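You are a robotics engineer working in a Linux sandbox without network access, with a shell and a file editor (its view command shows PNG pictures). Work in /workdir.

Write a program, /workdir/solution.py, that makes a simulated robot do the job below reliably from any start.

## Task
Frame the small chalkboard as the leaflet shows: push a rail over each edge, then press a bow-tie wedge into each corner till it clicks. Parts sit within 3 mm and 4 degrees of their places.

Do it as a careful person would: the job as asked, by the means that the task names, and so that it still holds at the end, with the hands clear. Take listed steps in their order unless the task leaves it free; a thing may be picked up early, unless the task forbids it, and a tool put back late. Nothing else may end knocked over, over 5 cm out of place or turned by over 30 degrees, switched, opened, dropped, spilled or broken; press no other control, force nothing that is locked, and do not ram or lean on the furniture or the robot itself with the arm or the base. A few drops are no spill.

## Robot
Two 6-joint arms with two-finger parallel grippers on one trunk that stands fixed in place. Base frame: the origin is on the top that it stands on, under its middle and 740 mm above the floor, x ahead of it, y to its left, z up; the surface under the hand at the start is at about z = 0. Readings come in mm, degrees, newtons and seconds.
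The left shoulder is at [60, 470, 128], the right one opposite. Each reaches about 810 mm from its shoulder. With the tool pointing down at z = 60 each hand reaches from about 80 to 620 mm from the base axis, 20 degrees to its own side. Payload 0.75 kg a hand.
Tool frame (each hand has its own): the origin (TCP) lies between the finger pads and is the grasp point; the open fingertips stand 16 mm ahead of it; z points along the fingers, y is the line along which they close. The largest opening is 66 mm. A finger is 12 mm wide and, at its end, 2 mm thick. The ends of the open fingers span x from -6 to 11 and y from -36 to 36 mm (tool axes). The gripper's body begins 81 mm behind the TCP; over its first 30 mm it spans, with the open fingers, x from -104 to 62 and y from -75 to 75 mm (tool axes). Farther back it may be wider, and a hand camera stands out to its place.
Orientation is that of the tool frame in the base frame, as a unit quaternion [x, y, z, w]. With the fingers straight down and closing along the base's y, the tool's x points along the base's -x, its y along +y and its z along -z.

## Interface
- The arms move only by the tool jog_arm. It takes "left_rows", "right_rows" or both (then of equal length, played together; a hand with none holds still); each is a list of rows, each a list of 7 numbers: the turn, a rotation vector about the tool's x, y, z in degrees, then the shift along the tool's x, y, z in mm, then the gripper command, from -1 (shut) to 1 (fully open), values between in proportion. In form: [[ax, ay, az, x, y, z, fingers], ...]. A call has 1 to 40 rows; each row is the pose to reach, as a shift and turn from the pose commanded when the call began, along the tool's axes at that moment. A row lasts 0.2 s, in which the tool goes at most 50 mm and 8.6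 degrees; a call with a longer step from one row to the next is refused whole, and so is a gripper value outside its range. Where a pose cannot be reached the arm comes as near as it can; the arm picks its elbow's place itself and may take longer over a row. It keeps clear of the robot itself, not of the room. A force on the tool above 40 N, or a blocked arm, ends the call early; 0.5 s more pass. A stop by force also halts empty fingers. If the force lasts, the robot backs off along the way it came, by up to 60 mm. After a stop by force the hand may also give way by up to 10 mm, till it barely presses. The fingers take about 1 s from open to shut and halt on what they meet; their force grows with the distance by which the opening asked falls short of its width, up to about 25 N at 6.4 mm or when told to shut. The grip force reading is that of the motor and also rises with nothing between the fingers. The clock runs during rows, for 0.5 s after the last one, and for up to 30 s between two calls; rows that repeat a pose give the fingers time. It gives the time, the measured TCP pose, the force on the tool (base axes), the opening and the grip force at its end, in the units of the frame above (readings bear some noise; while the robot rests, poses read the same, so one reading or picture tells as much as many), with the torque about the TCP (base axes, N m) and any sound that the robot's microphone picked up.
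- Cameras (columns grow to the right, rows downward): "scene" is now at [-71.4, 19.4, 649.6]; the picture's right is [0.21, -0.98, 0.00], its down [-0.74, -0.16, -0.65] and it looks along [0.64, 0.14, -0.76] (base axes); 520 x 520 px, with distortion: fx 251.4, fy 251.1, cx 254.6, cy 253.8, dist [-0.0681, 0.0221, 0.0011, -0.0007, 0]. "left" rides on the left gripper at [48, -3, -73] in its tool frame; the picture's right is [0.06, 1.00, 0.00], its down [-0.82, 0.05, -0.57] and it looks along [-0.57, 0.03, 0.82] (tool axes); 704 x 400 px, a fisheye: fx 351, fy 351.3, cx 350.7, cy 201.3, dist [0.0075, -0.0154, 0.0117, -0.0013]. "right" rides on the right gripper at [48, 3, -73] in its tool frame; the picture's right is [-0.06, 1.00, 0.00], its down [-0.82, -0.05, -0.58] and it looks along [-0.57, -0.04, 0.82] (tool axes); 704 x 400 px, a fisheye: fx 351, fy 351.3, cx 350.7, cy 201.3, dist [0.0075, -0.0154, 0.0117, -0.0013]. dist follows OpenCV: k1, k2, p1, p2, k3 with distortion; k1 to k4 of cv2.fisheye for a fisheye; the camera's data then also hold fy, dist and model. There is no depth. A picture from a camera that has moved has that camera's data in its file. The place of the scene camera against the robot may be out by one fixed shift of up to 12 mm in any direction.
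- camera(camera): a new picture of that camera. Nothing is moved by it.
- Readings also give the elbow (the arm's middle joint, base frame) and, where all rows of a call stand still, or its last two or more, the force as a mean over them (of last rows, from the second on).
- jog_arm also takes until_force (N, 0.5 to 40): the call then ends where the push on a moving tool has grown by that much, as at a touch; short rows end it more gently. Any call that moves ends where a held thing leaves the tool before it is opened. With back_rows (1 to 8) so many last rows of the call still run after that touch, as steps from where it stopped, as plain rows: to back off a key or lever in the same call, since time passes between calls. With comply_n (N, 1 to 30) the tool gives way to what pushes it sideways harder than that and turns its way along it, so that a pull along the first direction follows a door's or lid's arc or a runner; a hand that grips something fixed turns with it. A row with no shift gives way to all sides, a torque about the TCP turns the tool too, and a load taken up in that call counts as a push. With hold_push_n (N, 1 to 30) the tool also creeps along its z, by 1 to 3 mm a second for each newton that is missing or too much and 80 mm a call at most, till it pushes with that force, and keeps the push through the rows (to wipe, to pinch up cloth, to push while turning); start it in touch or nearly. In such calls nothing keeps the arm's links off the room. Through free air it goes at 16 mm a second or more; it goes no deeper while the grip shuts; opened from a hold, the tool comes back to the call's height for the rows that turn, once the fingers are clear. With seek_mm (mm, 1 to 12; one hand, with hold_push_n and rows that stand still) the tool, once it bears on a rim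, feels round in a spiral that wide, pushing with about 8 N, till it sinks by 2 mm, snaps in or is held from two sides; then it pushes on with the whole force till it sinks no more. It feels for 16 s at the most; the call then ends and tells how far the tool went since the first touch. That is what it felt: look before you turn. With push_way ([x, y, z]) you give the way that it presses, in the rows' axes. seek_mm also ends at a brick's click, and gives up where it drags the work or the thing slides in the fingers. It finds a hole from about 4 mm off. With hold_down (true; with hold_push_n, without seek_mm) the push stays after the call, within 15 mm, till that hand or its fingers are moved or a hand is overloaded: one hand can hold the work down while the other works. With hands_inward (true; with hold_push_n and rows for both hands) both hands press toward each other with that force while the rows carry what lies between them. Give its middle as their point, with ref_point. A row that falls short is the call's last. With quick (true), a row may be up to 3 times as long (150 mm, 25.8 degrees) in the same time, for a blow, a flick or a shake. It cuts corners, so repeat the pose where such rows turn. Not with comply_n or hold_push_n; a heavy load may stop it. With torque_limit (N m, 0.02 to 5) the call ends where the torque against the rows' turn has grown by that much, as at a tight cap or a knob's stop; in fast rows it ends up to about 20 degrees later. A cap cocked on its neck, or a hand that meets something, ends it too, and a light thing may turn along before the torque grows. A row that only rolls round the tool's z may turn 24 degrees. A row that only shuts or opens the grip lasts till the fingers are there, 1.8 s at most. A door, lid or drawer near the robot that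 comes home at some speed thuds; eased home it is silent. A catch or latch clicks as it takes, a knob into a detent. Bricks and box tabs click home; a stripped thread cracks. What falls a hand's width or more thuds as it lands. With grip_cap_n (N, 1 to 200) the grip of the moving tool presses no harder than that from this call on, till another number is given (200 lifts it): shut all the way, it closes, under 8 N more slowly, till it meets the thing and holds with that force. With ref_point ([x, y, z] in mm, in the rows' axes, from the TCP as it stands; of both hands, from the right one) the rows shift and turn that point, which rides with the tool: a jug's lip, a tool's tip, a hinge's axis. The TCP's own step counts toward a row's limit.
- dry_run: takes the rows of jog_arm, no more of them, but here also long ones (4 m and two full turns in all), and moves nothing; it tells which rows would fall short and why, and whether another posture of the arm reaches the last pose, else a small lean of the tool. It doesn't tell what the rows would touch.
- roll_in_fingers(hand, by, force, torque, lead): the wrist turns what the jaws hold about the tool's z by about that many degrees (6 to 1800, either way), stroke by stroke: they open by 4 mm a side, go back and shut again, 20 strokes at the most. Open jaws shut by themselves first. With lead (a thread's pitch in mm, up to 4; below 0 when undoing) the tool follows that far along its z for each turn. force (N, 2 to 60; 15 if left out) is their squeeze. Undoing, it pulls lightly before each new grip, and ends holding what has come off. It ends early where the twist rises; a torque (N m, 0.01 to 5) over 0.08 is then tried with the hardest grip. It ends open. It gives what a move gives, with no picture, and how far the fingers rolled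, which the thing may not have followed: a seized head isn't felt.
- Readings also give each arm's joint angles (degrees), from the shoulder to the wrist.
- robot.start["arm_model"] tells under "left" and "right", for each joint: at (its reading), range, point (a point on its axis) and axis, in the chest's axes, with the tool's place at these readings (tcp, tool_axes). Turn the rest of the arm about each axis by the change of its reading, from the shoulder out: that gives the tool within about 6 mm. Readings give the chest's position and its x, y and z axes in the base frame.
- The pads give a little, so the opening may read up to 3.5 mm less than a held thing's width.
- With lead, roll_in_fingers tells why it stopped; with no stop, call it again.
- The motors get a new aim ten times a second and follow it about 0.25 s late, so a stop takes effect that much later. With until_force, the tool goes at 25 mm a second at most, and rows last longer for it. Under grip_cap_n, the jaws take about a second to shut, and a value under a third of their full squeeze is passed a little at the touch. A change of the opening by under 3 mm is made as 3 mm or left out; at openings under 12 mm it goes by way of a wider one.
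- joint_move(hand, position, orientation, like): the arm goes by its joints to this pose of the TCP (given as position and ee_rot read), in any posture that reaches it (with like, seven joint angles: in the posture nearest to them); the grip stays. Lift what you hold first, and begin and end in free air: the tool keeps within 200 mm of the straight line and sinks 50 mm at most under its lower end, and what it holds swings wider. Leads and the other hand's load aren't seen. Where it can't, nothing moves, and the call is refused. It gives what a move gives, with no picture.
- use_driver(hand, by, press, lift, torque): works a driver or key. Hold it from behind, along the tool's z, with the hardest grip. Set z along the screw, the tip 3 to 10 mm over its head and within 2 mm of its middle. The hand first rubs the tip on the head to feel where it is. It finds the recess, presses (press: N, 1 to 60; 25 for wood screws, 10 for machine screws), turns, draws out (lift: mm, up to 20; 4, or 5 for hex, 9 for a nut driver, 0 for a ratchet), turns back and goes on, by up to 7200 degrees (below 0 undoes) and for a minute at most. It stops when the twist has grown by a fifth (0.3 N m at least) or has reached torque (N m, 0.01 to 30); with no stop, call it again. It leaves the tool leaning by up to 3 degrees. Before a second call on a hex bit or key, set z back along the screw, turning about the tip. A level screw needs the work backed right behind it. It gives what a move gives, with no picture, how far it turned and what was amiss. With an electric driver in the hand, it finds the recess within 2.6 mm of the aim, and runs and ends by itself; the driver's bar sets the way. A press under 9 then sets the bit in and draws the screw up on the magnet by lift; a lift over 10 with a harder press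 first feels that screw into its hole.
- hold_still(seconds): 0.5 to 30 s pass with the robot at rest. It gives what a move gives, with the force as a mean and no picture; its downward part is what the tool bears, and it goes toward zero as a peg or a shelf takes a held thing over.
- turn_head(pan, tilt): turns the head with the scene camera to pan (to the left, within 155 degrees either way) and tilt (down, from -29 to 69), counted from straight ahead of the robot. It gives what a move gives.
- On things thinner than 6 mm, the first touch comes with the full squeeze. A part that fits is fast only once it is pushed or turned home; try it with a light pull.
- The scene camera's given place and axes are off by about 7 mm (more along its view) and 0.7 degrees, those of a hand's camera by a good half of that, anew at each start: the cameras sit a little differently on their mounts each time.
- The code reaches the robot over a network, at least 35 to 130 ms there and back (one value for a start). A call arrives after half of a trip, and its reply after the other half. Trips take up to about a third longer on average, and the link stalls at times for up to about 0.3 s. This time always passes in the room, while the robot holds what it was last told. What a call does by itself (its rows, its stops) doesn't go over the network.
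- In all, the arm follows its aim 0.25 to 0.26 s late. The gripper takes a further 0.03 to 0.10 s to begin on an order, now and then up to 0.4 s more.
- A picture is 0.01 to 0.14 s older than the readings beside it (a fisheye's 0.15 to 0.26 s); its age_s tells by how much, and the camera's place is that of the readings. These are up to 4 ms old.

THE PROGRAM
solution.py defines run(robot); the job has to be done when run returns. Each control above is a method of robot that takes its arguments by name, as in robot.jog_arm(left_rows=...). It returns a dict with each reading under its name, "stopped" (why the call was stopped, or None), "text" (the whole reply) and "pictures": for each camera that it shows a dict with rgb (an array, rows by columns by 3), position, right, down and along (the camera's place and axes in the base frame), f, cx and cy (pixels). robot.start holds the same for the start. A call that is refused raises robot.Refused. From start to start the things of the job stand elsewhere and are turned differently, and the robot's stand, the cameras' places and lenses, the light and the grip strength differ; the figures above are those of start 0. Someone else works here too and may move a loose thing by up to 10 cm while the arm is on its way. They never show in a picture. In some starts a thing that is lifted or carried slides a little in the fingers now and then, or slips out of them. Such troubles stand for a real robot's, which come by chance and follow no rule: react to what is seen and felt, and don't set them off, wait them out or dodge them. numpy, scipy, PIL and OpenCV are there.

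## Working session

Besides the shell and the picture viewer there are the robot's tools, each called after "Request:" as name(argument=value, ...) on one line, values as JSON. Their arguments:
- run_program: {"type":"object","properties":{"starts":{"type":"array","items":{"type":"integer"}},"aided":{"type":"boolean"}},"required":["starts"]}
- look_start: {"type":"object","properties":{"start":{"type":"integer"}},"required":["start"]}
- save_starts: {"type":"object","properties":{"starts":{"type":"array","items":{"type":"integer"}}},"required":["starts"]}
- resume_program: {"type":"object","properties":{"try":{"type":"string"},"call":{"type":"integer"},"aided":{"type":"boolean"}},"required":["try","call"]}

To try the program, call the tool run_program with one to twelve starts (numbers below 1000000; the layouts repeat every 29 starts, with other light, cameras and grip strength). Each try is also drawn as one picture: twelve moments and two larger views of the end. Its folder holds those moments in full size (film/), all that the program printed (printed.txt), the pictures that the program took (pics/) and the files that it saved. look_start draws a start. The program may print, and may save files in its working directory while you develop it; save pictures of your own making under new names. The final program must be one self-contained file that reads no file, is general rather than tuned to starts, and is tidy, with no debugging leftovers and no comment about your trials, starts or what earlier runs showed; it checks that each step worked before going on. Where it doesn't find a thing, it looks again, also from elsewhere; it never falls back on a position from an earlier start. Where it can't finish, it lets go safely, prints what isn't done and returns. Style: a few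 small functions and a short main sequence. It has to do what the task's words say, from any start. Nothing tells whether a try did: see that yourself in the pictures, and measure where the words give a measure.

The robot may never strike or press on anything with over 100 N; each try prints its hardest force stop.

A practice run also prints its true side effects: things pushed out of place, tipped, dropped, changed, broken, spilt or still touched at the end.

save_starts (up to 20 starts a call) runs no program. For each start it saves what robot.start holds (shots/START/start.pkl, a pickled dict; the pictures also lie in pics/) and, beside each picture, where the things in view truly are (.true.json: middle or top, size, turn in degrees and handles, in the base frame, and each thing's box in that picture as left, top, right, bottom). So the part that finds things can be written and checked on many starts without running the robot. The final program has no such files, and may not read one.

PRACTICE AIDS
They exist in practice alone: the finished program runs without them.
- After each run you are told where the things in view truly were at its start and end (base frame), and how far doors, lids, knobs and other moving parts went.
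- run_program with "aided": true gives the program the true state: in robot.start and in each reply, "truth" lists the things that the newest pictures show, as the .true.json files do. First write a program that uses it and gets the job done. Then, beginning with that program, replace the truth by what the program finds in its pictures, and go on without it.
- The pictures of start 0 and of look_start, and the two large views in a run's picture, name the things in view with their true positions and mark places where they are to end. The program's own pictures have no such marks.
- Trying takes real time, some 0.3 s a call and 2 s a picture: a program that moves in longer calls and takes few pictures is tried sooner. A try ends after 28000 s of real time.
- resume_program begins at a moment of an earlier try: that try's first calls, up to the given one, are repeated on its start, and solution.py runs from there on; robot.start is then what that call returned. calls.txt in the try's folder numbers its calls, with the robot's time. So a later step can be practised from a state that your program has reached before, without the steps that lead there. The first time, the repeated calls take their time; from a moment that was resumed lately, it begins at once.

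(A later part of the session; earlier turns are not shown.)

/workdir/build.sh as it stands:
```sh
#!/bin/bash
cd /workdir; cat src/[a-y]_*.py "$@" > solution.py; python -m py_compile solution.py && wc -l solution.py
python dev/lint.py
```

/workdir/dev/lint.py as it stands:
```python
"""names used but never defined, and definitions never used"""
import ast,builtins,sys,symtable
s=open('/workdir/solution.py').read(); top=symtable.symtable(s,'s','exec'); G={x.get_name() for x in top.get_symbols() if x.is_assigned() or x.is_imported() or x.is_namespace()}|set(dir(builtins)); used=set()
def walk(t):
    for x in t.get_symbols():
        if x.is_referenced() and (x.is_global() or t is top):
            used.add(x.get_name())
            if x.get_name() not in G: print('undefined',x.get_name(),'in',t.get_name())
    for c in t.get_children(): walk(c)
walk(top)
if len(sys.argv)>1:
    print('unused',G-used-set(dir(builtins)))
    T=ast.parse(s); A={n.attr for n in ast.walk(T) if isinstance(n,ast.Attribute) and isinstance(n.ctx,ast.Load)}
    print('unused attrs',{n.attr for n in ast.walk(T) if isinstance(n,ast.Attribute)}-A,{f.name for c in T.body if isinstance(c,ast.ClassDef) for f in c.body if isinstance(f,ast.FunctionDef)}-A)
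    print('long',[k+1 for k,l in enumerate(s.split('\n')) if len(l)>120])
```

```bash
cd /workdir; cat src/e_*.py; sed -n '136,$p' src/f_finding.py
```

```text
# ---------------------------------------------------------------- arms

def short_steps(poses):
    """The poses after the first, with more put in where a step is too long for one row."""
    for (p0, R0), (p1, R1) in zip(poses, poses[1:]):
        spin = rotvec(R1 @ R0.T)
        n = int(max(norm(p1 - p0) / 48, norm(spin) / 8.3)) + 1
        yield from ((p0 + (p1 - p0) * k, turn(spin * k) @ R0) for k in np.arange(1, n + 1) / n)


class Arm(Eye):
    """An arm with its camera. Poses are true ones: the readings plus the calibrated errors."""

    def __init__(self, world, name):
        self.world, self.robot, self.name = world, world.robot, name
        self.side = 1 if name == 'left' else -1
        self.base = on_mat(SHOULDER * [1, self.side, 1])
        # Errors of the six joints, of the shoulder's place, and of the camera's place and axes.
        self.slot = world.add([2.5] * 6 + [3.0] * 2 + [3.0, 3.0, 7.0] + [0.5] * 3)
        self.grip, self.holding, self.calibrated = 1.0, False, False
        self.read(self.robot.start)
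        self.command = self.reading
        picture = Picture(self.robot.start['pictures'][name])
        p, R = self.reading
        self.mount = np.array([47.6, -2.9 * self.side, -73.1]), R.T @ picture.R

    def read(self, reply):
        self.reply = reply
        self.reading = (np.array(reply[self.name + '_position'], float),
                        Rotation.from_quat(reply[self.name + '_ee_rot']).as_matrix())
        self.q = inverse(self.side, *self.reading)
        self.width = reply[self.name + '_gripper_width']
        self.force = np.array(reply[self.name + '_ft_force'], float)
        self.world.clicks += 'snap' in reply.get('text', '')

    def pose_at(self, q, x=None):
        errors = (self.world.x if x is None else x)[self.slot]
        p, R = forward(self.side, q + errors[:6])
        return p + on_mat(errors[6:]), R

    def pose(self, x=None):
        return self.pose_at(self.q, x)

    def joints(self, p, R):
        """The joint readings at which the tool is truly at this pose."""
        errors = self.world.x[self.slot]
        return inverse(self.side, p - on_mat(errors[6:]), R) - errors[:6]

    def camera_in_hand(self, x=None):
        errors = (self.world.x if x is None else x)[self.slot]
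        t, M = self.mount
        return t + M @ errors[8:11], M @ turn(errors[11:])

    def camera(self, x=None):
        (p, R), (t, M) = self.pose(x), self.camera_in_hand(x)
        return p + R @ t, R @ M

    def picture(self, data=None):
        """A picture from the hand with the fingers masked."""
        picture = Picture(data or self.robot.camera(camera=self.name)['pictures'][self.name])
        picture.p, picture.R = self.camera()
        t, M = self.camera_in_hand()
        for sign in (-1, 1):
            h = self.width / 2
            root = [(x, sign * (h + y), z) for x, y, z in
                    [(18, 27, -30), (22, 60, -42), (10, 150, -50), (-40, 150, -50), (-30, 7, -50), (-20, 9, -70)]]
            picture.hide((np.array(finger_tip(sign, self.width) + root) - t) @ M, 4)
        return picture

    def find_fingers(self, pictures):
        """Calibrates the camera's place on the hand by the open fingertips."""
        world = self.world
        picture = Picture({**pictures[0], 'rgb': np.max([data['rgb'] for data in pictures], 0)})

        def placed(x):
            t, M = self.camera_in_hand(x)
            return [(FINGERS, M.T, M.T @ (x[-3:] - t))]

        x, cov, share, _ = fit(picture, placed, np.append(world.x, np.zeros(3)),
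                               block_diag(world.cov, 0.1 * np.eye(3)), 36)
        if share > 0.4:
            world.x, world.cov = x[:-3], cov[:-3, :-3]
        return share > 0.4

    @staticmethod
    def friction(q):
        """How far each joint rests from its command after rising and after falling angles."""
        lever = (ry(q[1]) @ UPPER_ARM)[0] / FOREARM
        return np.array([[-0.1, -0.7 + 0.7 * lever, -0.48, -0.15, -0.22, -0.18],
                         [0.1, 0.9 + 1.3 * lever, 0.44, 0.15, 0.3, 0.22]])

    def rows(self, poses):
        """Rows for a series of poses. Past half a turn, the rotation vector keeps its direction."""
        (p0, R0), spin, rows = self.command, np.zeros(3), []
        for p, R in poses:
            short = rotvec(R0.T @ R)
            spin = min(short, short * (1 - 360 / (norm(short) + 1e-9)), key=lambda vector: norm(vector - spin))
            rows.append([*spin.tolist(), *(R0.T @ (p - p0)).tolist(), self.grip])
        return rows

    @property
    def aim(self):
        return inverse(self.side, *self.command)

    def send(self, aims, **options):
        """Commands joint angles as they are; tells whether the arm went through all of them."""
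        poses = list(short_steps([self.command] + [forward(self.side, aim) for aim in aims]))
        for k in range(0, len(poses), 40):
            self.read(self.robot.jog_arm(**{self.name + '_rows': self.rows(poses[k:k + 40])}, **options))
            if self.reply['stopped'] or 'out of reach' in self.reply['text']:
                self.command = self.reading
                if 'left the tool' in self.reply['text']:
                    self.holding = False
                    raise Trouble('a part slipped out of the fingers')
                return False
            self.command = poses[k:k + 40][-1]
        return True

    def path(self, goals, step):
        """Joint readings along straight lines through the goals (p, R)."""
        p0, q0, path = self.pose()[0], self.q, []
        for p, R in goals:
            q1 = self.joints(p, R)
            n = int(max(norm(p - p0) / step, abs(q1 - q0).max() * 5 / step)) + 1
            path += [self.joints(p0 + (p - p0) * k, self.pose_at(q0 + (q1 - q0) * k)[1])
                     for k in np.arange(1, n + 1) / n]
            p0, q0 = p, q1
        return path

    def at_ease(self, q):
        """The command under which the joints stay at q with nothing pulling on them."""
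        return q - self.friction(q).mean(0)

    def move(self, *goals, step=25.0, until_force=None):
        """Goes through the goals with each joint's friction allowed for.

        A move in free air ends at ease, and its miss corrects what is taken to be the robot's command."""
        start = last = self.q
        lag, aims = self.q - self.aim, []
        for q in self.path(goals, step):
            needed = np.where(q > last, *self.friction(q))
            moves = abs(q - last) > 0.05 + 0.1 * abs(needed - lag)
            lag, last = np.where(moves, needed, lag), np.where(moves, q, last)
            aims.append(last - lag)
        if until_force:
            self.send(aims + aims[-1:], until_force=until_force)
        elif self.send(aims + 3 * aims[-1:] + [self.at_ease(last)]):
            self.command = forward(self.side, self.aim + 0.4 * np.clip(self.q - last, -1, 1) * (last != start))

    def reach(self, p, R, within):
        """Goes to a pose in free air, and corrects what it misses by unless it has come down on something."""
        for _ in range(4):
            self.move((p, R), step=10)
            miss = self.pose()[0] - p
            if norm(miss * [1, 1, 0.4]) < within:
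                return
            if self.reply['stopped'] or miss[2] > 5 and self.force[2] > 12:
                break
        raise Trouble(f'the {self.name} hand does not get where it is to go')

    def place(self, point, turns=0):
        """Where a point of the hand is, or would be after some turns of the joints."""
        p, R = self.pose_at(self.q + turns)
        return p + R @ point

    def line_up(self, point, target, within):
        """Turns the wrist till bowing the shoulder would take a point of the hand through a target.

        The joints stick in short moves, so each correction takes a run-up and ends at ease."""
        joints = np.eye(6)[[1, 3, 4]]
        for _ in range(10):
            rates = np.array([self.place(point, 0.1 * joint) - self.place(point) for joint in joints]) / 0.1
            turns = np.linalg.solve(rates.T, target - self.place(point))
            off = (abs(turns) * norm(rates) > within) * [0, 1, 1]
            if not off.any():
                return
            aim = self.aim + 0.7 * (turns * off) @ joints
            self.send([aim + k * off @ joints for k in (-1.3, -1.3, -1.3, -0.5, 0.25, 0.25, 0.25, 0.25, 0, 0)])

    def nudge(self, point, shift):
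        """Moves a point of the hand by (x, y, yaw) with the wrist alone, which is finer than the whole arm."""
        def pose(turns=0):
            return np.append(self.place(point, turns)[:2], bearing(self.pose_at(self.q + turns)[1][:, 1]))

        wrist, goal = np.eye(6)[3:], pose() + shift
        rates = np.array([wrap(pose(0.1 * joint) - pose()) for joint in wrist]) / 0.1
        for _ in range(3):
            lead = (self.aim - self.q)[3:]
            turns = np.clip(lead + 0.7 * np.linalg.solve(rates.T, wrap(goal - pose())), -1.5, 1.5) - lead
            self.send(3 * [self.aim + turns @ wrist])

    def poise(self):
        """Sets the shoulder's command so that the hand is just about to sink."""
        self.send([self.aim + np.eye(6)[1] * (self.q - self.aim - self.friction(self.q)[0])])

    def bow(self, step, count):
        """Lowers the hand by the shoulder alone, on a line that friction cannot bend. Yields after each step."""
        self.poise()
        for _ in range(count):
            yield
            if not self.send(3 * [self.aim + step * np.eye(6)[1]]):
                break
        yield

    def stir(self):
        """Circles the wrist a little, so that what bears on a slope slides down it."""
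        self.send([self.aim + min(k, 2, 16 - k) / 4 * np.array([0, 0, 0, 0.9 * np.cos(a), np.sin(a), 0])
                   for k, a in enumerate(np.arange(17) * np.pi / 4)])

    def ease(self):
        self.send(2 * [self.at_ease(self.q)])

    def open_to(self, width):
        self.grip = float(width / 33 - 1)
        self.send(4 * [self.aim])
        self.holding = self.width > width + 5

    def effort(self, p, R):
        """How awkward a pose is: inf out of reach, high near obstacles and near the arm's limits."""
        q = self.joints(p, R)
        if not (q[1] < 67 and 35 < q[2] < 173 and 12 < q[4] < 122 and abs(q[3]) < 85 and abs(q[5]) < 170):
            return np.inf
        points = np.vstack([HAND_POINTS, self.load.points()]) if self.load else HAND_POINTS
        points = p + points @ R.T
        beside_base = norm((points - self.base)[:, :2]) - 80
        crowding = np.maximum(0, 18 - np.minimum(self.world.room.clearance(points), beside_base))
        too_low = np.maximum(0, 38 - np.delete(points[:, 2], np.flatnonzero(HAND_POINTS[:, 2] > -50)))
        return (crowding**2).sum() / 18 + too_low.sum() + 0.3 * max(0, 55 - q[2])

    def can_reach(self, p, R):
        """Asks the robot whether the arm would stay clear of itself at a pose, with a little to spare."""
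        spare = 8 * rz(bearing(self.base - p))[:, 0]
        rows = self.rows([forward(self.side, q) for q in self.path([(p + spare, R)], 400)])
        return f'row {len(rows)}' not in self.robot.dry_run(**{self.name + '_rows': rows})['text']

    def route(self, p, R):
        """Goals that lead to a pose, by way of open space where the hand or its load needs room to turn."""
        p0, R0 = self.pose()
        unavoidable = min(max(self.effort(p0, R0), self.effort(p, R)), 20)

        def goals(stops):
            return list(zip([*stops, p], (R0, R0, R, R)))

        def rated(stops):
            efforts = np.minimum([self.effort(*self.pose_at(q)) for q in self.path(goals(stops), 45)], 999)
            return efforts.sum() + 0.3 * len(efforts), efforts.max() < unavoidable + 3, stops

        open_space, rng = np.array([230.0, 200.0 * self.side, max(p0[2], p[2])]), np.random.default_rng(0)
        best = min((rated(np.array([p0, p0 + k * (open_space - p0), p + j * (open_space - p)]))
                    for k in (0, 0.3, 0.7) for j in (0, 0.3, 0.7)), key=lambda option: option[0])
        for _ in range(300):
            if best[1]:
                break
            stops = best[2] + rng.normal(size=3) * [45, 45, 25] * (rng.random((3, 1)) < 0.6)
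            stops[:, 2] = stops[:, 2].clip(min(p0[2], p[2]))
            best = min(best, rated(stops), key=lambda option: option[0])
        return goals(best[2])

    def travel(self, p, R):
        self.move(*self.route(p, R))
        if norm(self.pose()[0] - p) > 20:
            raise Trouble(f'the {self.name} arm did not get where it was to go')

    def park(self):
        p, R = self.pose()
        goal = np.array([250.0, 480.0, 290.0] if self.side > 0 else [240.0, -380.0, 260.0])
        if self.q[2] < 30:
            # On a straight path, an elbow that is nearly stretched may bend the wrong way.
            posture = np.insert(inverse(self.side, goal, DOWN), 2, 0).tolist()
            self.read(self.robot.joint_move(hand=self.name, position=goal.tolist(), orientation=[0, 1, 0, 0],
                                            like=posture))
            self.command = self.reading if self.reply['stopped'] else (goal, DOWN)
        elif norm(p - goal) > 30:
            drawn_back = p - 0.1 * on_mat(p - self.base)
            self.move((on_mat(p, max(p[2], 55)), R), (on_mat(drawn_back, max(p[2], 170)), R), (goal, DOWN))



    world, picture, before = arm.world, arm.picture(), part.pose
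    if not upright():
        spin = 12 if part.shape is RAIL else 90
        score, pose = next(search(picture, part.shape, before, 24, world.others(part),
                                  (before[2] - spin, before[2] + spin + 1), 1.5))
        for along in relative(before, pose)[0], 0, -10, 10:
            part.put(shifted(pose, along, 0), 3)
            if score > 0 and upright():
                break
        else:
            part.put(before, 3)
            world.rails = {edge: rail for edge, rail in world.rails.items() if rail is not part}
            if part.missed:
                world.stray = part
            part.missed = True
            raise Trouble('a part is not where it was')
    part.missed = False
    if part is world.stray:
        world.stray = None
    return norm((part.pose - before)[:2]) < 8 and abs(wrap(part.pose[2] - before[2])) < 12
```

```bash
cd /workdir; cat src/g_*.py src/h_*.py
```

```text
# ---------------------------------------------------------------- handling a part

def hold_at(yaw, lean, height):
    """The tool's pose in a part's frame with the fingertips at a height."""
    M = tool_axes(yaw, lean)
    pad = UP * (height - 3 * M[2, 2] + 5 * abs(M[2, 0]))
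    return pad - M @ (TIP - 3 * UP), M


def holds(yaws, height, dislike=0, leans=(0, 10, -10, 20, -20, 30, -30)):
    """Holds at several leans, and how little each is liked."""
    return [(hold_at(yaw, lean, height), dislike + 0.2 * abs(lean)) for yaw in yaws for lean in leans]


HOLDS = {RAIL: holds((0, 180), 5), WEDGE: holds((90, 270), 4.5)}
PINCHES = holds((0, 180), 4, 3) + holds((45, 135, 225, 315), 4, 6) + holds(range(0, 360, 45), 4, 6, [-40])
WIDTH = {RAIL: 36, WEDGE: 28}
OPENING = {RAIL: 43, WEDGE: 38}
TOO_AWKWARD = 300


def tool_pose(pose, hold, z):
    """Where the tool is when it holds a part whose underside is at height z."""
    return on_mat(pose, z) + rz(pose[2]) @ hold[0], rz(pose[2]) @ hold[1]


def hover(p, R):
    return p + 15 * UP - 35 * R[:, 2], R


class Load:
    """A part between the fingers."""

    def __init__(self, arm, part, axes, origin):
        self.arm, self.part, self.taken_at, self.origin = arm, part, arm.pose(), origin
        self.play, self.rocking = 0.8, 1.0
        p, R = arm.pose()
        self.R, self.t = R.T @ axes, R.T @ (origin - p)

    def hold(self):
        return -self.R.T @ self.t, self.R.T

    def pose(self):
        p, R = self.arm.pose()
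        return np.append((p + R @ self.t)[:2], bearing((R @ self.R)[:, 0]))

    def points(self):
        return self.part.shape.points[::12] @ self.R.T + self.t

    def slid(self, x):
        return turn(x[3:]) @ self.R, TIP + turn(x[3:]) @ (self.t - TIP) + x[:3]

    def seen(self, x=np.zeros(6)):
        (R, t), (eye, M) = self.slid(x), self.arm.camera_in_hand()
        return self.part.shape, M.T @ R, M.T @ (t - eye)

    def measure(self, picture):
        """Finds how the part sits now: square between the fingers, where it can slide downward and rock."""
        middle, gripped = self.part.shape.middle, self.R[:, abs(self.R[1]).argmax()]
        centre = (self.t + self.R @ middle) * [1, 0, 1]
        self.R = turn(np.degrees(np.cross(gripped, [0, np.sign(gripped[1]), 0]))) @ self.R
        self.t = centre - self.R @ middle
        down = -self.arm.pose()[1][2]
        leeway = block_diag(np.diag([self.play, 0.25, self.play])**2 + np.outer(down, down) / self.play,
                            np.diag([0.3, self.rocking, 0.3])**2)
        stayed, sank = (fit(picture, lambda x: [self.seen(x)], np.append(slide * down, np.zeros(3)), leeway, 16)
                        for slide in (0, 4))
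        x, _, share, _ = sank if sank[2] > stayed[2] + 0.12 else stayed
        if share < 0.4:
            raise Trouble('a part slipped in the fingers')
        self.play, self.rocking = 0.2 if share > 0.7 else 0.8, 1.0
        self.R, self.t = self.slid(x)
        if (self.points() - TIP)[:, 2].min() > -3.5:
            raise Trouble('a part has slid to the fingertips')


def strain(arm, p, R, opening, near):
    """How awkward it is to bring the opened fingers down to a pose between the parts near it."""
    cost = arm.effort(p, R)
    if cost == np.inf:
        return cost
    fingers = p + np.array([(x, sign * (opening / 2 + y), z) for x in (-4, 12) for sign in (-1, 1)
                            for y, z in ((2, 17), (5, 10), (10, 0))]) @ R.T
    return max(cost, arm.effort(*hover(p, R))) + sum(4 * max(0, 3 - other.distance(fingers).min()) for other in near)


def strain_at(arm, part, pose, hold, z):
    near = [other for other in arm.world.loose() if other is not part and other.distance(on_mat(pose)) < 50]
    return strain(arm, *tool_pose(pose, hold, z), OPENING[part.shape], near)


def picks(arms, part, choice):
    """(cost, arm, hold) of each way to pick a part up, best first. Holds like one that has failed cost more."""
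    options = [(dislike + strain_at(arm, part, part.pose, hold, 0)
                + 15 * sum(norm(rotvec(hold[1] @ axes.T)) < 25 for axes in part.tried), arm, hold)
               for arm in arms for hold, dislike in choice]
    return sorted((option for option in options if option[0] < TOO_AWKWARD), key=lambda option: option[0])


def ways(starts, part, goals, z):
    """(cost, arm, hold, goal) of each way to take a part from one of those picks to a goal at height z."""
    return [(cost + strain_at(arm, part, goal, hold, z), arm, hold, goal)
            for cost, arm, hold in starts for goal in goals]


def free_spots(world, part):
    """Poses on the mat, clear of the frame and of all else: first those before the left arm, or between the two."""
    places = grid_around((230, 20), 480, 32).reshape(-1, 2)
    wanted = (280, 380) if part.pose[1] > 330 else (210, 0)
    for place in sorted(places[places[:, 0] > 100], key=lambda place: norm(place - wanted)):
        for yaw in range(0, 360, 45 if part.shape is RAIL else 30):
            pose = np.append(place, yaw)
            points = part.points(pose)[::6] * [1, 1, 0] + 8 * UP
            if (not covered(points, BOARD, world.board.pose, 72).any() and world.room.clearance(points).min() > 30
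                    and all(other.distance(points).min() > 25 for other in world.others(part))):
                yield pose


def detours(world, part, goals, z):
    """Ways to a free spot from which the left hand can take a part on to the goals. A long search settles for less."""
    left, choice, found = world.left, HOLDS[part.shape], []
    starts = picks([left, world.right], part, choice + PINCHES * (part.shape is WEDGE))[:24]
    later = [dislike + min([strain_at(left, part, goal, hold, z) for goal in goals] or [0]) for hold, dislike in choice]
    for spot in free_spots(world, part) if starts else []:
        onward = min(cost + strain_at(left, part, spot, hold, 0) for cost, (hold, _) in zip(later, choice))
        if onward < min(later) + 15:
            found += [(cost + onward + 12, *way) for cost, *way in ways(starts, part, [spot], 0)]
        if found and min(way[0] for way in found) < starts[0][0] + min(later) + max(14, len(found) / 200):
            break
    return found


def easiest(options, part, z, limit):
    """The arm, hold and goal of the cheapest way that keeps the robot clear of itself, or None."""
    refused = []
    for cost, arm, hold, goal in sorted(options, key=lambda way: way[0]):
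        if cost < limit and (arm, id(hold)) not in refused:
            if not use(arm).can_reach(*tool_pose(part.pose, hold, 0)):
                refused.append((arm, id(hold)))
            elif arm.can_reach(*tool_pose(goal, hold, z)):
                return arm, hold, goal


def best_hold(arm, shape, pose, offset):
    """The least awkward hold, moved by an offset, on a part that stays where it is."""
    options = [((t + offset, M), dislike) for (t, M), dislike in HOLDS[shape]]
    for hold, _ in sorted(options, key=lambda o: strain(arm, *tool_pose(pose, o[0], 0), 0, []) + o[1]):
        if arm.effort(*tool_pose(pose, hold, 0)) < TOO_AWKWARD and arm.can_reach(*tool_pose(pose, hold, 0)):
            return hold
    raise Trouble('the frame is out of reach')


def go_over(arm, part, hold, wider=0):
    """Brings the open hand over a part; tells whether that lies as it was thought to."""
    use(arm).travel(*hover(*tool_pose(part.pose, hold, 0)))
    arm.open_to(OPENING[part.shape] + wider)
    return look(arm, part)


def clasp(arm, width, slack=3):
    arm.open_to(0)
    if abs(arm.width - width + 1) > slack:
        raise Trouble('the fingers missed a part')


def grasp(arm, p, R, width, slack=3):
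    arm.reach(p + 20 * UP, R, within=1.8)
    for _ in range(3):
        arm.move((p, R), step=5, until_force=18)
        if arm.reply['stopped'] or arm.pose()[0][2] < p[2] + 1.5:
            break
    if norm(arm.pose()[0] - p) > 4:
        raise Trouble('the fingers met something beside a part')
    arm.ease()
    clasp(arm, width, slack)


def take(arm, part, axes, origin):
    """Lifts the part that the fingers have closed on. It counts as astray till it is seen to lie well again."""
    arm.load, arm.world.stray = Load(arm, part, axes, origin), part
    arm.world.parts = arm.world.others(part)
    lift(arm)


def lift(arm):
    p, R = arm.pose()
    arm.move((p + 15 * UP, R), hover(p, R), step=10)


def carry(arm, goal, z):
    """Brings what the hand holds over a goal and sees how it sits in the fingers."""
    arm.travel(*hover(*tool_pose(goal, arm.load.hold(), z)))
    picture = arm.picture()
    arm.load.measure(picture)
    return picture


def release(arm, z=0.0):
    """Opens the fingers and takes the hand up."""
    part = arm.load.part
    part.put(arm.load.pose(), 1.5)
    arm.open_to(arm.width + 6)
    part.z, arm.load = z, None
    arm.world.allow_shift(0.7)
    lift(arm)


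def set_down(arm, p, R):
    arm.reach(p + 27 * UP, R, within=2)
    arm.move((p - UP, R), step=5, until_force=18)
    if arm.pose()[0][2] > p[2] + 8:
        raise Trouble('something is in the way of a part')
    release(arm)


def fetch(world, part, goals, z, arms):
    """Picks a part up for one of the goals, first moving it to a free spot if need be.

    Gives the arm and the goal. Without goals the part is only moved out of the way."""
    for _ in range(8):
        direct = ways(picks(arms, part, HOLDS[part.shape]), part, goals, z)
        way = easiest(direct, part, z, 14) or easiest(direct + detours(world, part, goals, z), part, z, TOO_AWKWARD)
        if not way:
            raise Trouble('a part is out of reach')
        arm, hold, goal = way
        # A wedge may turn between fingers that do not take it by its ends.
        pinched = any(hold is pinch for pinch, _ in PINCHES)
        if not go_over(arm, part, hold, 6 * pinched):
            continue
        part.tried.append(hold[1])
        grasp(arm, *tool_pose(part.pose, hold, 0), *((23, 13) if pinched else (WIDTH[part.shape], 3)))
        part.tried = []
        take(arm, part, rz(part.pose[2]), on_mat(part.pose))
        if not pinched:
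            arm.load.measure(arm.picture())
        if any(goal is final for final in goals):
            return arm, goal
        if pinched:
            arm.travel(*hover(*tool_pose(goal, hold, 0)))
        else:
            carry(arm, goal, 0)
        set_down(arm, *tool_pose(goal, arm.load.hold(), 0))
        look(arm, part)
        if not goals:
            return None
    raise Trouble('a part could not be picked up')


# ---------------------------------------------------------------- parts that have fallen

def cover(shape, R, t, grid, views):
    """How much of its own colour, less all else, a shape with its middle at t covers in some views of the mat."""
    corners, cell, total = (shape.pieces - shape.middle) @ R.T + t, grid[0, 1, 0] - grid[0, 0, 0], 0
    for eye, colour in views:
        shadows = (eye + (corners - eye) * eye[2] / (eye[2] - corners[..., 2:]))[..., :2]
        mask = np.zeros(colour.shape, np.uint8)
        for shadow in np.int32((shadows - grid[0, 0]) * 16 / cell):
            cv2.fillConvexPoly(mask, cv2.convexHull(shadow), 1, shift=4)
        total += cv2.mean(colour, mask)[0] * cv2.countNonZero(mask) * cell**2
    return total / len(views)


def first_guesses(shape, pictures, centre):
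    """Axes and middles of a shape lying on each of its faces where its colour shows near centre."""
    if shape is RAIL:
        _, pose = max((next(search(picture, RAIL, centre, 140)) for picture in pictures), key=lambda match: match[0])
        return [(rz(pose[2] + yaw) @ rx(roll), on_mat(pose, 14)) for yaw in (0, 180) for roll in (0, 90, -90)]
    grid = grid_around(centre, 110, 2)
    blobs = {z: np.mean([cv2.blur(np.nan_to_num(picture.from_above(shape.material, grid, z)), (7, 7))
                         for picture in pictures], 0) for z in (8, 16, 24, 32)}
    z = max(blobs, key=lambda z: blobs[z].max())
    t = on_mat(grid.reshape(-1, 2)[blobs[z].argmax()], z)
    return [(rz(yaw) @ rest, t) for rest in (np.eye(3), rx(90), ry(90)) for yaw in range(0, 180, 30)]


def match_freely(shape, pictures, centre):
    """The axes and middle of a shape that may lie any way up near centre, or None."""
    size, rng = norm(shape.pieces).max(), np.random.default_rng(0)
    guesses = [(0, R, t) for R, t in first_guesses(shape, pictures, centre)]
    grid = grid_around(guesses[0][2], size + 45, 0.4 + size / 200)
    views = [(picture.p, np.nan_to_num(picture.from_above(shape.material, grid, 0) - 0.5)) for picture in pictures]
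    for keep, steps, spread in (6, 120, 1), (3, 300, 0.5), (1, 600, 0.2):
        for k, (best, R, t) in enumerate(guesses):
            for _ in range(steps):
                step = spread * rng.standard_cauchy(6).clip(-6, 6) * (rng.random(6) < 0.4)
                guess = R @ turn(step[:3] * [6, 100 / size, 100 / size]), t + R @ (1.5 * step[3:])
                score = cover(shape, *guess, grid, views)
                if score > best and guess[1][2] < 45:
                    best, (R, t) = score, guess
            guesses[k] = best, R, t
        guesses = sorted(guesses, key=lambda guess: -guess[0])[:keep]
    score, R, t = guesses[0]
    return (R, t) if score > 0.2 * cv2.contourArea(np.float32(shape.footprint)) else None


def pockets_seen(picture, R, t):
    """Whether the top of a rail with these axes and this middle has the pockets."""
    def placed(x):
        M = R @ turn(x[3:])
        return [(RAIL, picture.R.T @ M, picture.R.T @ (t + x[:3] - M @ RAIL.middle - picture.p))]

    return min(fit(picture, placed, np.zeros(6), np.diag([4, 4, 4, 15, 2, 2])**2, 16)[3]) > 0.38


def right_way_up(shape, pictures, R, t):
    """A part has the same outline when it is turned over; the marks on its top tell which way it lies."""
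    def votes(M):
        marked = pockets_seen if shape is RAIL else stud_seen
        return sum(2 * marked(picture, M, t) - 1 for picture in pictures
                   if M[:, 2] @ (picture.p - t) > 0.3 * norm(picture.p - t))

    return max(R, R @ ry(180), key=lambda M: (votes(M), M[2, 2]))


def locate(arm, part, place):
    """Looks from three sides for a part that has fallen near a place; gives its axes and origin, or None."""
    world, target, pictures = arm.world, on_mat(place, 15), []
    arm.open_to(66)
    for lean, side in itertools.product((8, 28), (0, 100, -100, 50, -50, 150, -150)):
        picture = view(arm, target, facing(arm, target) + side, lean, 210 if part.shape is WEDGE else 280)
        if picture:
            arm.measure(picture, 16)
            for other in world.parts:
                if other.shape is part.shape:
                    picture.hide((other.points() - picture.p) @ picture.R, 2)
            pictures.append(picture)
        if len(pictures) == 3:
            break
    found = len(pictures) > 1 and match_freely(part.shape, pictures, target)
    if found:
        R = right_way_up(part.shape, pictures, *found)
        return R, found[1] - R @ part.shape.middle


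def grips(shape, R, origin):
    """Tool poses and widths for taking a part by its middle, however it lies."""
    widths = {1: 36, 2: 22} if shape is RAIL else {0: 28, 1: 13}
    for (axis, width), sign, lean in itertools.product(widths.items(), (1, -1), (0, 16, -16, 32, -32)):
        across = sign * R[:, axis]
        if abs(across[2]) < 0.65:
            M = rz(bearing(across) - 90) @ rx(np.degrees(np.arcsin(across[2]))) @ tool_axes(0, lean)
            yield origin + R @ shape.middle - M @ (TIP - 2.5 * UP), M, width


def puts(arm, part, t, M, spots):
    """The best few (cost, tool pose) for laying a part down that is held at (t, M) in its own frame."""
    tilts = [about(angle) for about in (rx, ry) for angle in range(-180, 180, 5)]
    tilt = max(tilts, key=lambda tilt: ((tilt @ M)[2, 2] < -0.82, tilt[2, 2]))
    hold = tilt @ t - (part.shape.points @ tilt.T)[:, 2].min() * UP, tilt @ M
    left_over, options = np.degrees(np.arccos(tilt[2, 2])), []
    for spot in spots:
        put = tool_pose(spot, hold, 0)
        radial = abs(np.sin(np.radians(bearing(put[1][:, 1]) - facing(arm, spot))))
        options.append((arm.effort(*put) + 0.5 * left_over + 5 * radial * (left_over > 45), put))
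    return sorted(options, key=lambda option: option[0])[:3]


def lay_flat(arm, part, axes, origin):
    """Takes a part that lies askew to a free spot, and rights it as far as the wrist can."""
    spots = list(itertools.islice((spot for spot in free_spots(arm.world, part)
                                   if arm.effort(on_mat(spot, 20), tool_axes(facing(arm, spot), 10)) < 20), 48))
    options = [(cost + strain(arm, p, R, width + 9, arm.world.parts) + 3 * (width < 20), p, R, width, put)
               for p, R, width in grips(part.shape, axes, origin)
               for cost, put in puts(arm, part, axes.T @ (p - origin), axes.T @ R, spots)]
    for cost, p, R, width, put in sorted(options, key=lambda option: option[0]):
        if cost < TOO_AWKWARD and arm.can_reach(p, R) and arm.can_reach(*put):
            arm.travel(*hover(p, R))
            arm.open_to(width + 11)
            grasp(arm, p, R, width)
            take(arm, part, axes, origin)
            arm.travel(*hover(*put))
            return set_down(arm, *put)
    raise Trouble('a fallen part is out of reach')


def recover(world):
    """Finds the part that is astray and lays it flat on the mat, unless it sits in a socket."""
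    part = world.stray
    world.wedges = {corner: wedge for corner, wedge in world.wedges.items() if wedge is not part}
    for _ in range(6):
        world.parts, part.z = world.others(part), 0.0
        world.allow_shift(2)
        arms = [world.left, world.right][::1 if part.pose[1] > -30 else -1]
        for arm, place in itertools.product(arms, (part.pose, world.board.pose)):
            found = locate(use(arm), part, place)
            if found:
                break
        else:
            world.stray = None
            world.phantoms.append(part)
            return
        axes, origin = found
        pose = np.append((origin + axes @ part.shape.middle)[:2], bearing(axes[:, 0]))
        sockets = [c for c in world.rails if len(world.rails) == 4 and norm((pose - world.socket(c))[:2]) < 3.5]
        # A part with nothing to lean on cannot lie at a slant.
        alone = all(other.distance(part.points(pose)).min() > 5 for other in world.parts)
        flat = axes[2, 2] > 0.8 if alone else axes[2, 2] > 0.975 and origin[2] < (RAIL_TOP - 2 if sockets else 3.5)
        if flat and (sockets or not part.missed):
            part.put(pose, 3)
            part.z, world.stray = SOCKET_FLOOR * bool(sockets), None
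            world.wedges.update({corner: part for corner in sockets})
            return
        lay_flat(arm, part, axes, origin)
        part.missed = False
    raise Trouble('a fallen part could not be laid flat')
```

```bash
cd /workdir; cat src/i_*.py src/j_*.py
```

```text
# ---------------------------------------------------------------- the job

EDGES = (270, 0, 90, 180)
HEAD_VIEWS = [(0, 55), (25, 55), (-25, 55), (0, 42)]
STANDOFF = 14
OVER_BOARD = 7.5
RAIL_TOP, SOCKET_FLOOR, WEDGE_TOP, CHAMFER = 22, 13, 27, 1.4


def steer(world, rail, along, goal):
    """Grips a rail above the board's level, that far from its middle, and slides it to the pose goal()."""
    arm = use(world.left)
    hold = best_hold(arm, RAIL, rail.pose, [along, 0, OVER_BOARD])
    rail.put(rail.pose, 1.5)
    go_over(arm, rail, hold)
    grasp(arm, *tool_pose(rail.pose, hold, 0), WIDTH[RAIL])
    load, beyond = Load(arm, rail, rz(rail.pose[2]), on_mat(rail.pose)), [-2, 1, 4]
    for _ in range(6):
        world.allow_shift(0.4)
        rail.put(load.pose(), 0.7)
        seen = arm.measure(arm.picture(), 6, rail)
        load = Load(arm, rail, rz(rail.pose[2]), on_mat(rail.pose))
        if not seen or misfit(rail, goal()) < 0.7:
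            break
        if misfit(rail, goal()) < 4.5:
            arm.nudge(load.t, wrap(goal() - rail.pose))
        elif beyond:
            arm.move(tool_pose(shifted(goal(), 0, beyond.pop(0)), load.hold(), -0.5), step=2, until_force=20)
            # Gripping anew takes the arm's weight off the rail.
            arm.ease()
            arm.open_to(OPENING[RAIL])
            clasp(arm, WIDTH[RAIL])
    rail.put(load.pose(), 0.7)
    world.allow_shift(0.5)
    arm.ease()
    arm.open_to(OPENING[RAIL])
    lift(arm)
    look(arm, rail)


def lay_rail(world, edge):
    """Lays a rail before an edge of the board, unless one is there already."""
    survey(world)
    if edge in world.rails:
        return world.rails[edge]
    place = world.home(edge, STANDOFF)
    in_the_way = [part for part in world.loose() if covered(part.points(), RAIL, place, 18).any()]
    rail = min(world.loose(RAIL), key=lambda part: (part not in in_the_way, part.pose[1]))
    for part in in_the_way:
        if part is not rail:
            fetch(world, part, [], 0, [])
    arm, _ = fetch(world, rail, [place], 0, [world.left, world.right])
    world.allow_shift(1)
    arm.measure(carry(arm, place, 0), 10)
    set_down(arm, *tool_pose(world.home(edge, STANDOFF), arm.load.hold(), 0))
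    look(arm, rail)
    return rail


def fit_rail(world, edge):
    if edge not in world.rails:
        world.rails[edge] = lay_rail(world, edge)
    steer(world, world.rails[edge], 0, lambda: world.home(edge))
    if misfit(world.rails[edge], world.home(edge)) > 3:
        raise Trouble('a rail did not go over its edge')


def trued(world, corner):
    """The poses in which the two rails of a corner would meet. A rail that has a wedge can only pivot."""
    nominal = shifted(world.home(corner), 90, 2)
    offs = np.array([relative(pocket, nominal)[:2] for pocket in world.pockets(corner)])
    wedged = [(corner + side) % 360 in world.wedges for side in (-90, 90)]
    target = [offs[k, k] if wedged[k] else min(offs[:, k], key=abs) for k in (0, 1)]
    (_, y), (x, _) = target - offs
    one, other = world.meeting(corner)
    moved = rz(nominal[2]) @ [*target, 0]
    return (shifted(one.pose, 0, y / 2, np.degrees(y / 180)) if wedged[0] else world.home(corner) + moved,
            shifted(other.pose, 0, -x / 2, np.degrees(x / 180)) if wedged[1] else world.home(corner + 90) + moved)


def mismatch(world, corner):
    """How badly the two halves of a socket fit each other; a wedge goes in easily up to 1."""
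    gap, step, _ = relative(*world.pockets(corner))
    return max(abs(gap) / 1.8, abs(step) / 0.95)


def close_corner(world, corner):
    """Looks at a socket from close by, and moves its rails till the halves meet."""
    arm, rails = use(world.left), world.meeting(corner)
    for _ in range(4):
        socket = world.socket(corner)
        arm.travel(*hover(*tool_pose(socket, best_hold(arm, WEDGE, socket, RAIL_TOP * UP), 0)))
        arm.open_to(OPENING[WEDGE])
        seen = arm.measure_socket(arm.picture(), corner)
        world.centre_board()
        if seen and mismatch(world, corner) < 1:
            return
        if seen:
            k = np.argmax([misfit(rail, goal) for rail, goal in zip(rails, trued(world, corner))])
            steer(world, rails[k], -58 if k else 58, lambda: trued(world, corner)[k])
        else:
            for rail in rails:
                go_over(arm, rail, best_hold(arm, RAIL, rail.pose, OVER_BOARD * UP))


def sink(arm, point, target):
    """Lowers a point of the hand gently through a target in a socket; tells how far below that it got."""
    def below():
        return target[2] - arm.place(point)[2]

    stirs = 4
    arm.line_up(point, target, 0.35)
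    for _ in arm.bow(0.2, 34):
        if below() < -6.5:
            arm.line_up(point, target, 0.45)
        if stirs and arm.force[2] > 5 and -2.5 < below() < 2.5:
            arm.stir()
            stirs -= 1
        if below() > 4 or arm.force[2] > (10 if stirs and below() < 2.5 else 5):
            break
    arm.poise()
    return below()


def insert(arm, corner, goal):
    """Sets the wedge in the hand into a socket. Where it stops on the rim, it aims anew by the rim's height."""
    world, load = arm.world, arm.load
    stops = world.rim_depths.setdefault(corner, [])
    for aside in 0, 0, 0.7, -0.7, 0:
        if not arm.measure_socket(carry(arm, goal, RAIL_TOP), corner) or mismatch(world, corner) > 2:
            raise Trouble('the rails do not meet in a corner')
        socket = world.socket(corner)
        goal = shifted(socket, 0, aside, 180 * (abs(wrap(goal[2] - socket[2])) > 90))
        # The camera looks at a slant, so a socket that lies lower than it seems is also farther off.
        sight = arm.place(load.t) - arm.camera()[0]
        goal[:2] += np.clip(np.mean(stops) + 0.3 if stops else 0, -2, 1) * sight[:2] / norm(sight)
        arm.reach(*tool_pose(goal, load.hold(), RAIL_TOP + 10), within=3)
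        depth = sink(arm, load.t, on_mat(goal, RAIL_TOP - CHAMFER))
        if depth > max(2.2 - 0.25 * len(stops), 1.2):
            return release(arm, SOCKET_FLOOR)
        stops.append(depth)
        load.rocking = 4
        lift(arm)
    raise Trouble('a wedge does not go into its socket')


def press(world, corner):
    """Presses a wedge down with a fingertip on each half, harder and harder; tells whether it has clicked."""
    arm, wedge = use(world.left), world.wedges[corner]
    hold = best_hold(arm, WEDGE, wedge.pose, wedge.z * UP)
    go_over(arm, wedge, hold)
    socket, R = world.socket(corner), tool_pose(wedge.pose, hold, 0)[1]
    # Under load the fingertips creep away from the shoulder.
    top = on_mat(socket, WEDGE_TOP) - 0.7 * rz(facing(arm, socket))[:, 0]
    lowest = TIP - [np.clip(30 * R[2, 0], -5, 5), 0, 0]
    arm.open_to(13)
    arm.reach(top + 9 * UP - R @ lowest, R, within=3)
    arm.line_up(lowest, top, 0.8)
    for _ in arm.bow(0.3, 40):
        proud = arm.place(lowest)[2] - WEDGE_TOP
        if 8 < arm.force[2] < 20 and proud > 0.7:
            arm.stir()
        jammed, slid_off = arm.force[2] > 20 and proud > 3, proud < -5
        if world.clicks >= len(world.wedges) or jammed or slid_off:
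            break
    arm.ease()
    lift(arm)
    world.allow_shift(1)
    wedge.put(wedge.pose, 1)
    return world.clicks >= len(world.wedges)


def fit_wedge(world, corner):
    for edge in EDGES:
        wedged = edge in world.wedges or (edge - 90) % 360 in world.wedges
        if edge not in world.rails or not wedged and misfit(world.rails[edge], world.home(edge)) > 7:
            fit_rail(world, edge)
    if corner not in world.wedges:
        close_corner(world, corner)
        survey(world)
        socket = world.socket(corner)
        wedge = min(world.loose(WEDGE), key=lambda part: norm(part.pose[:2] - [330, 330]))
        arm, goal = fetch(world, wedge, [socket, socket + [0, 0, 180]], RAIL_TOP - 6, [world.left])
        insert(arm, corner, goal)
        world.wedges[corner] = wedge
    if not (press(world, corner) or press(world, corner)):
        world.stray = world.wedges[corner]
        raise Trouble('a wedge did not click')


def let_go(arm):
    """Puts back what the hand still holds and takes the hand away."""
    if arm.load:
        with contextlib.suppress(Trouble):
            if arm.holding:
                lift(arm)
                p, R = arm.load.taken_at
                p = p + (arm.load.origin - R @ arm.load.t - p) * UP
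                arm.travel(*hover(p, R))
                set_down(arm, p, R)
    if arm.load:
        arm.load.part.put(arm.load.pose(), 5)
        arm.load = None
    if arm.width < 40:
        arm.open_to(arm.width + 5)
    arm.park()


def attempt(world, step, *arguments):
    """Does a step; after trouble it lets go, finds what went astray and begins the step again."""
    for tries_left in range(11, -1, -1):
        try:
            if world.stray:
                recover(world)
            return step(world, *arguments)
        except (Trouble, world.robot.Refused):
            let_go(world.right)
            let_go(world.left)
            if not tries_left:
                raise


def run(robot):
    world = World(robot)
    steps = [('find the board', find_board)]
    steps += [(f'push on rail {k + 1}', fit_rail, edge) for k, edge in enumerate(EDGES)]
    steps += [(f'press in wedge {k + 1}', fit_wedge, corner) for k, corner in enumerate(EDGES)]
    try:
        while steps:
            attempt(world, *steps[0][1:])
            steps.pop(0)
        world.left.park()
        print('The chalkboard is framed.')
    except (Trouble, robot.Refused) as trouble:
        print(f'Gave up: {trouble}. Not done: ' + ', '.join(step[0] for step in steps))
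```

```bash
cd /workdir; ./build.sh; grep -nE "open\(|pickle|truth|savez|imwrite|print\(" solution.py; md5sum solution.py; cp solution.py dev/final_077.py
```

```text
1644 solution.py
1642:        print('The chalkboard is framed.')
1644:        print(f'Gave up: {trouble}. Not done: ' + ', '.join(step[0] for step in steps))
417d16e7ac2d38394a7651f194b99b7c  solution.py
```

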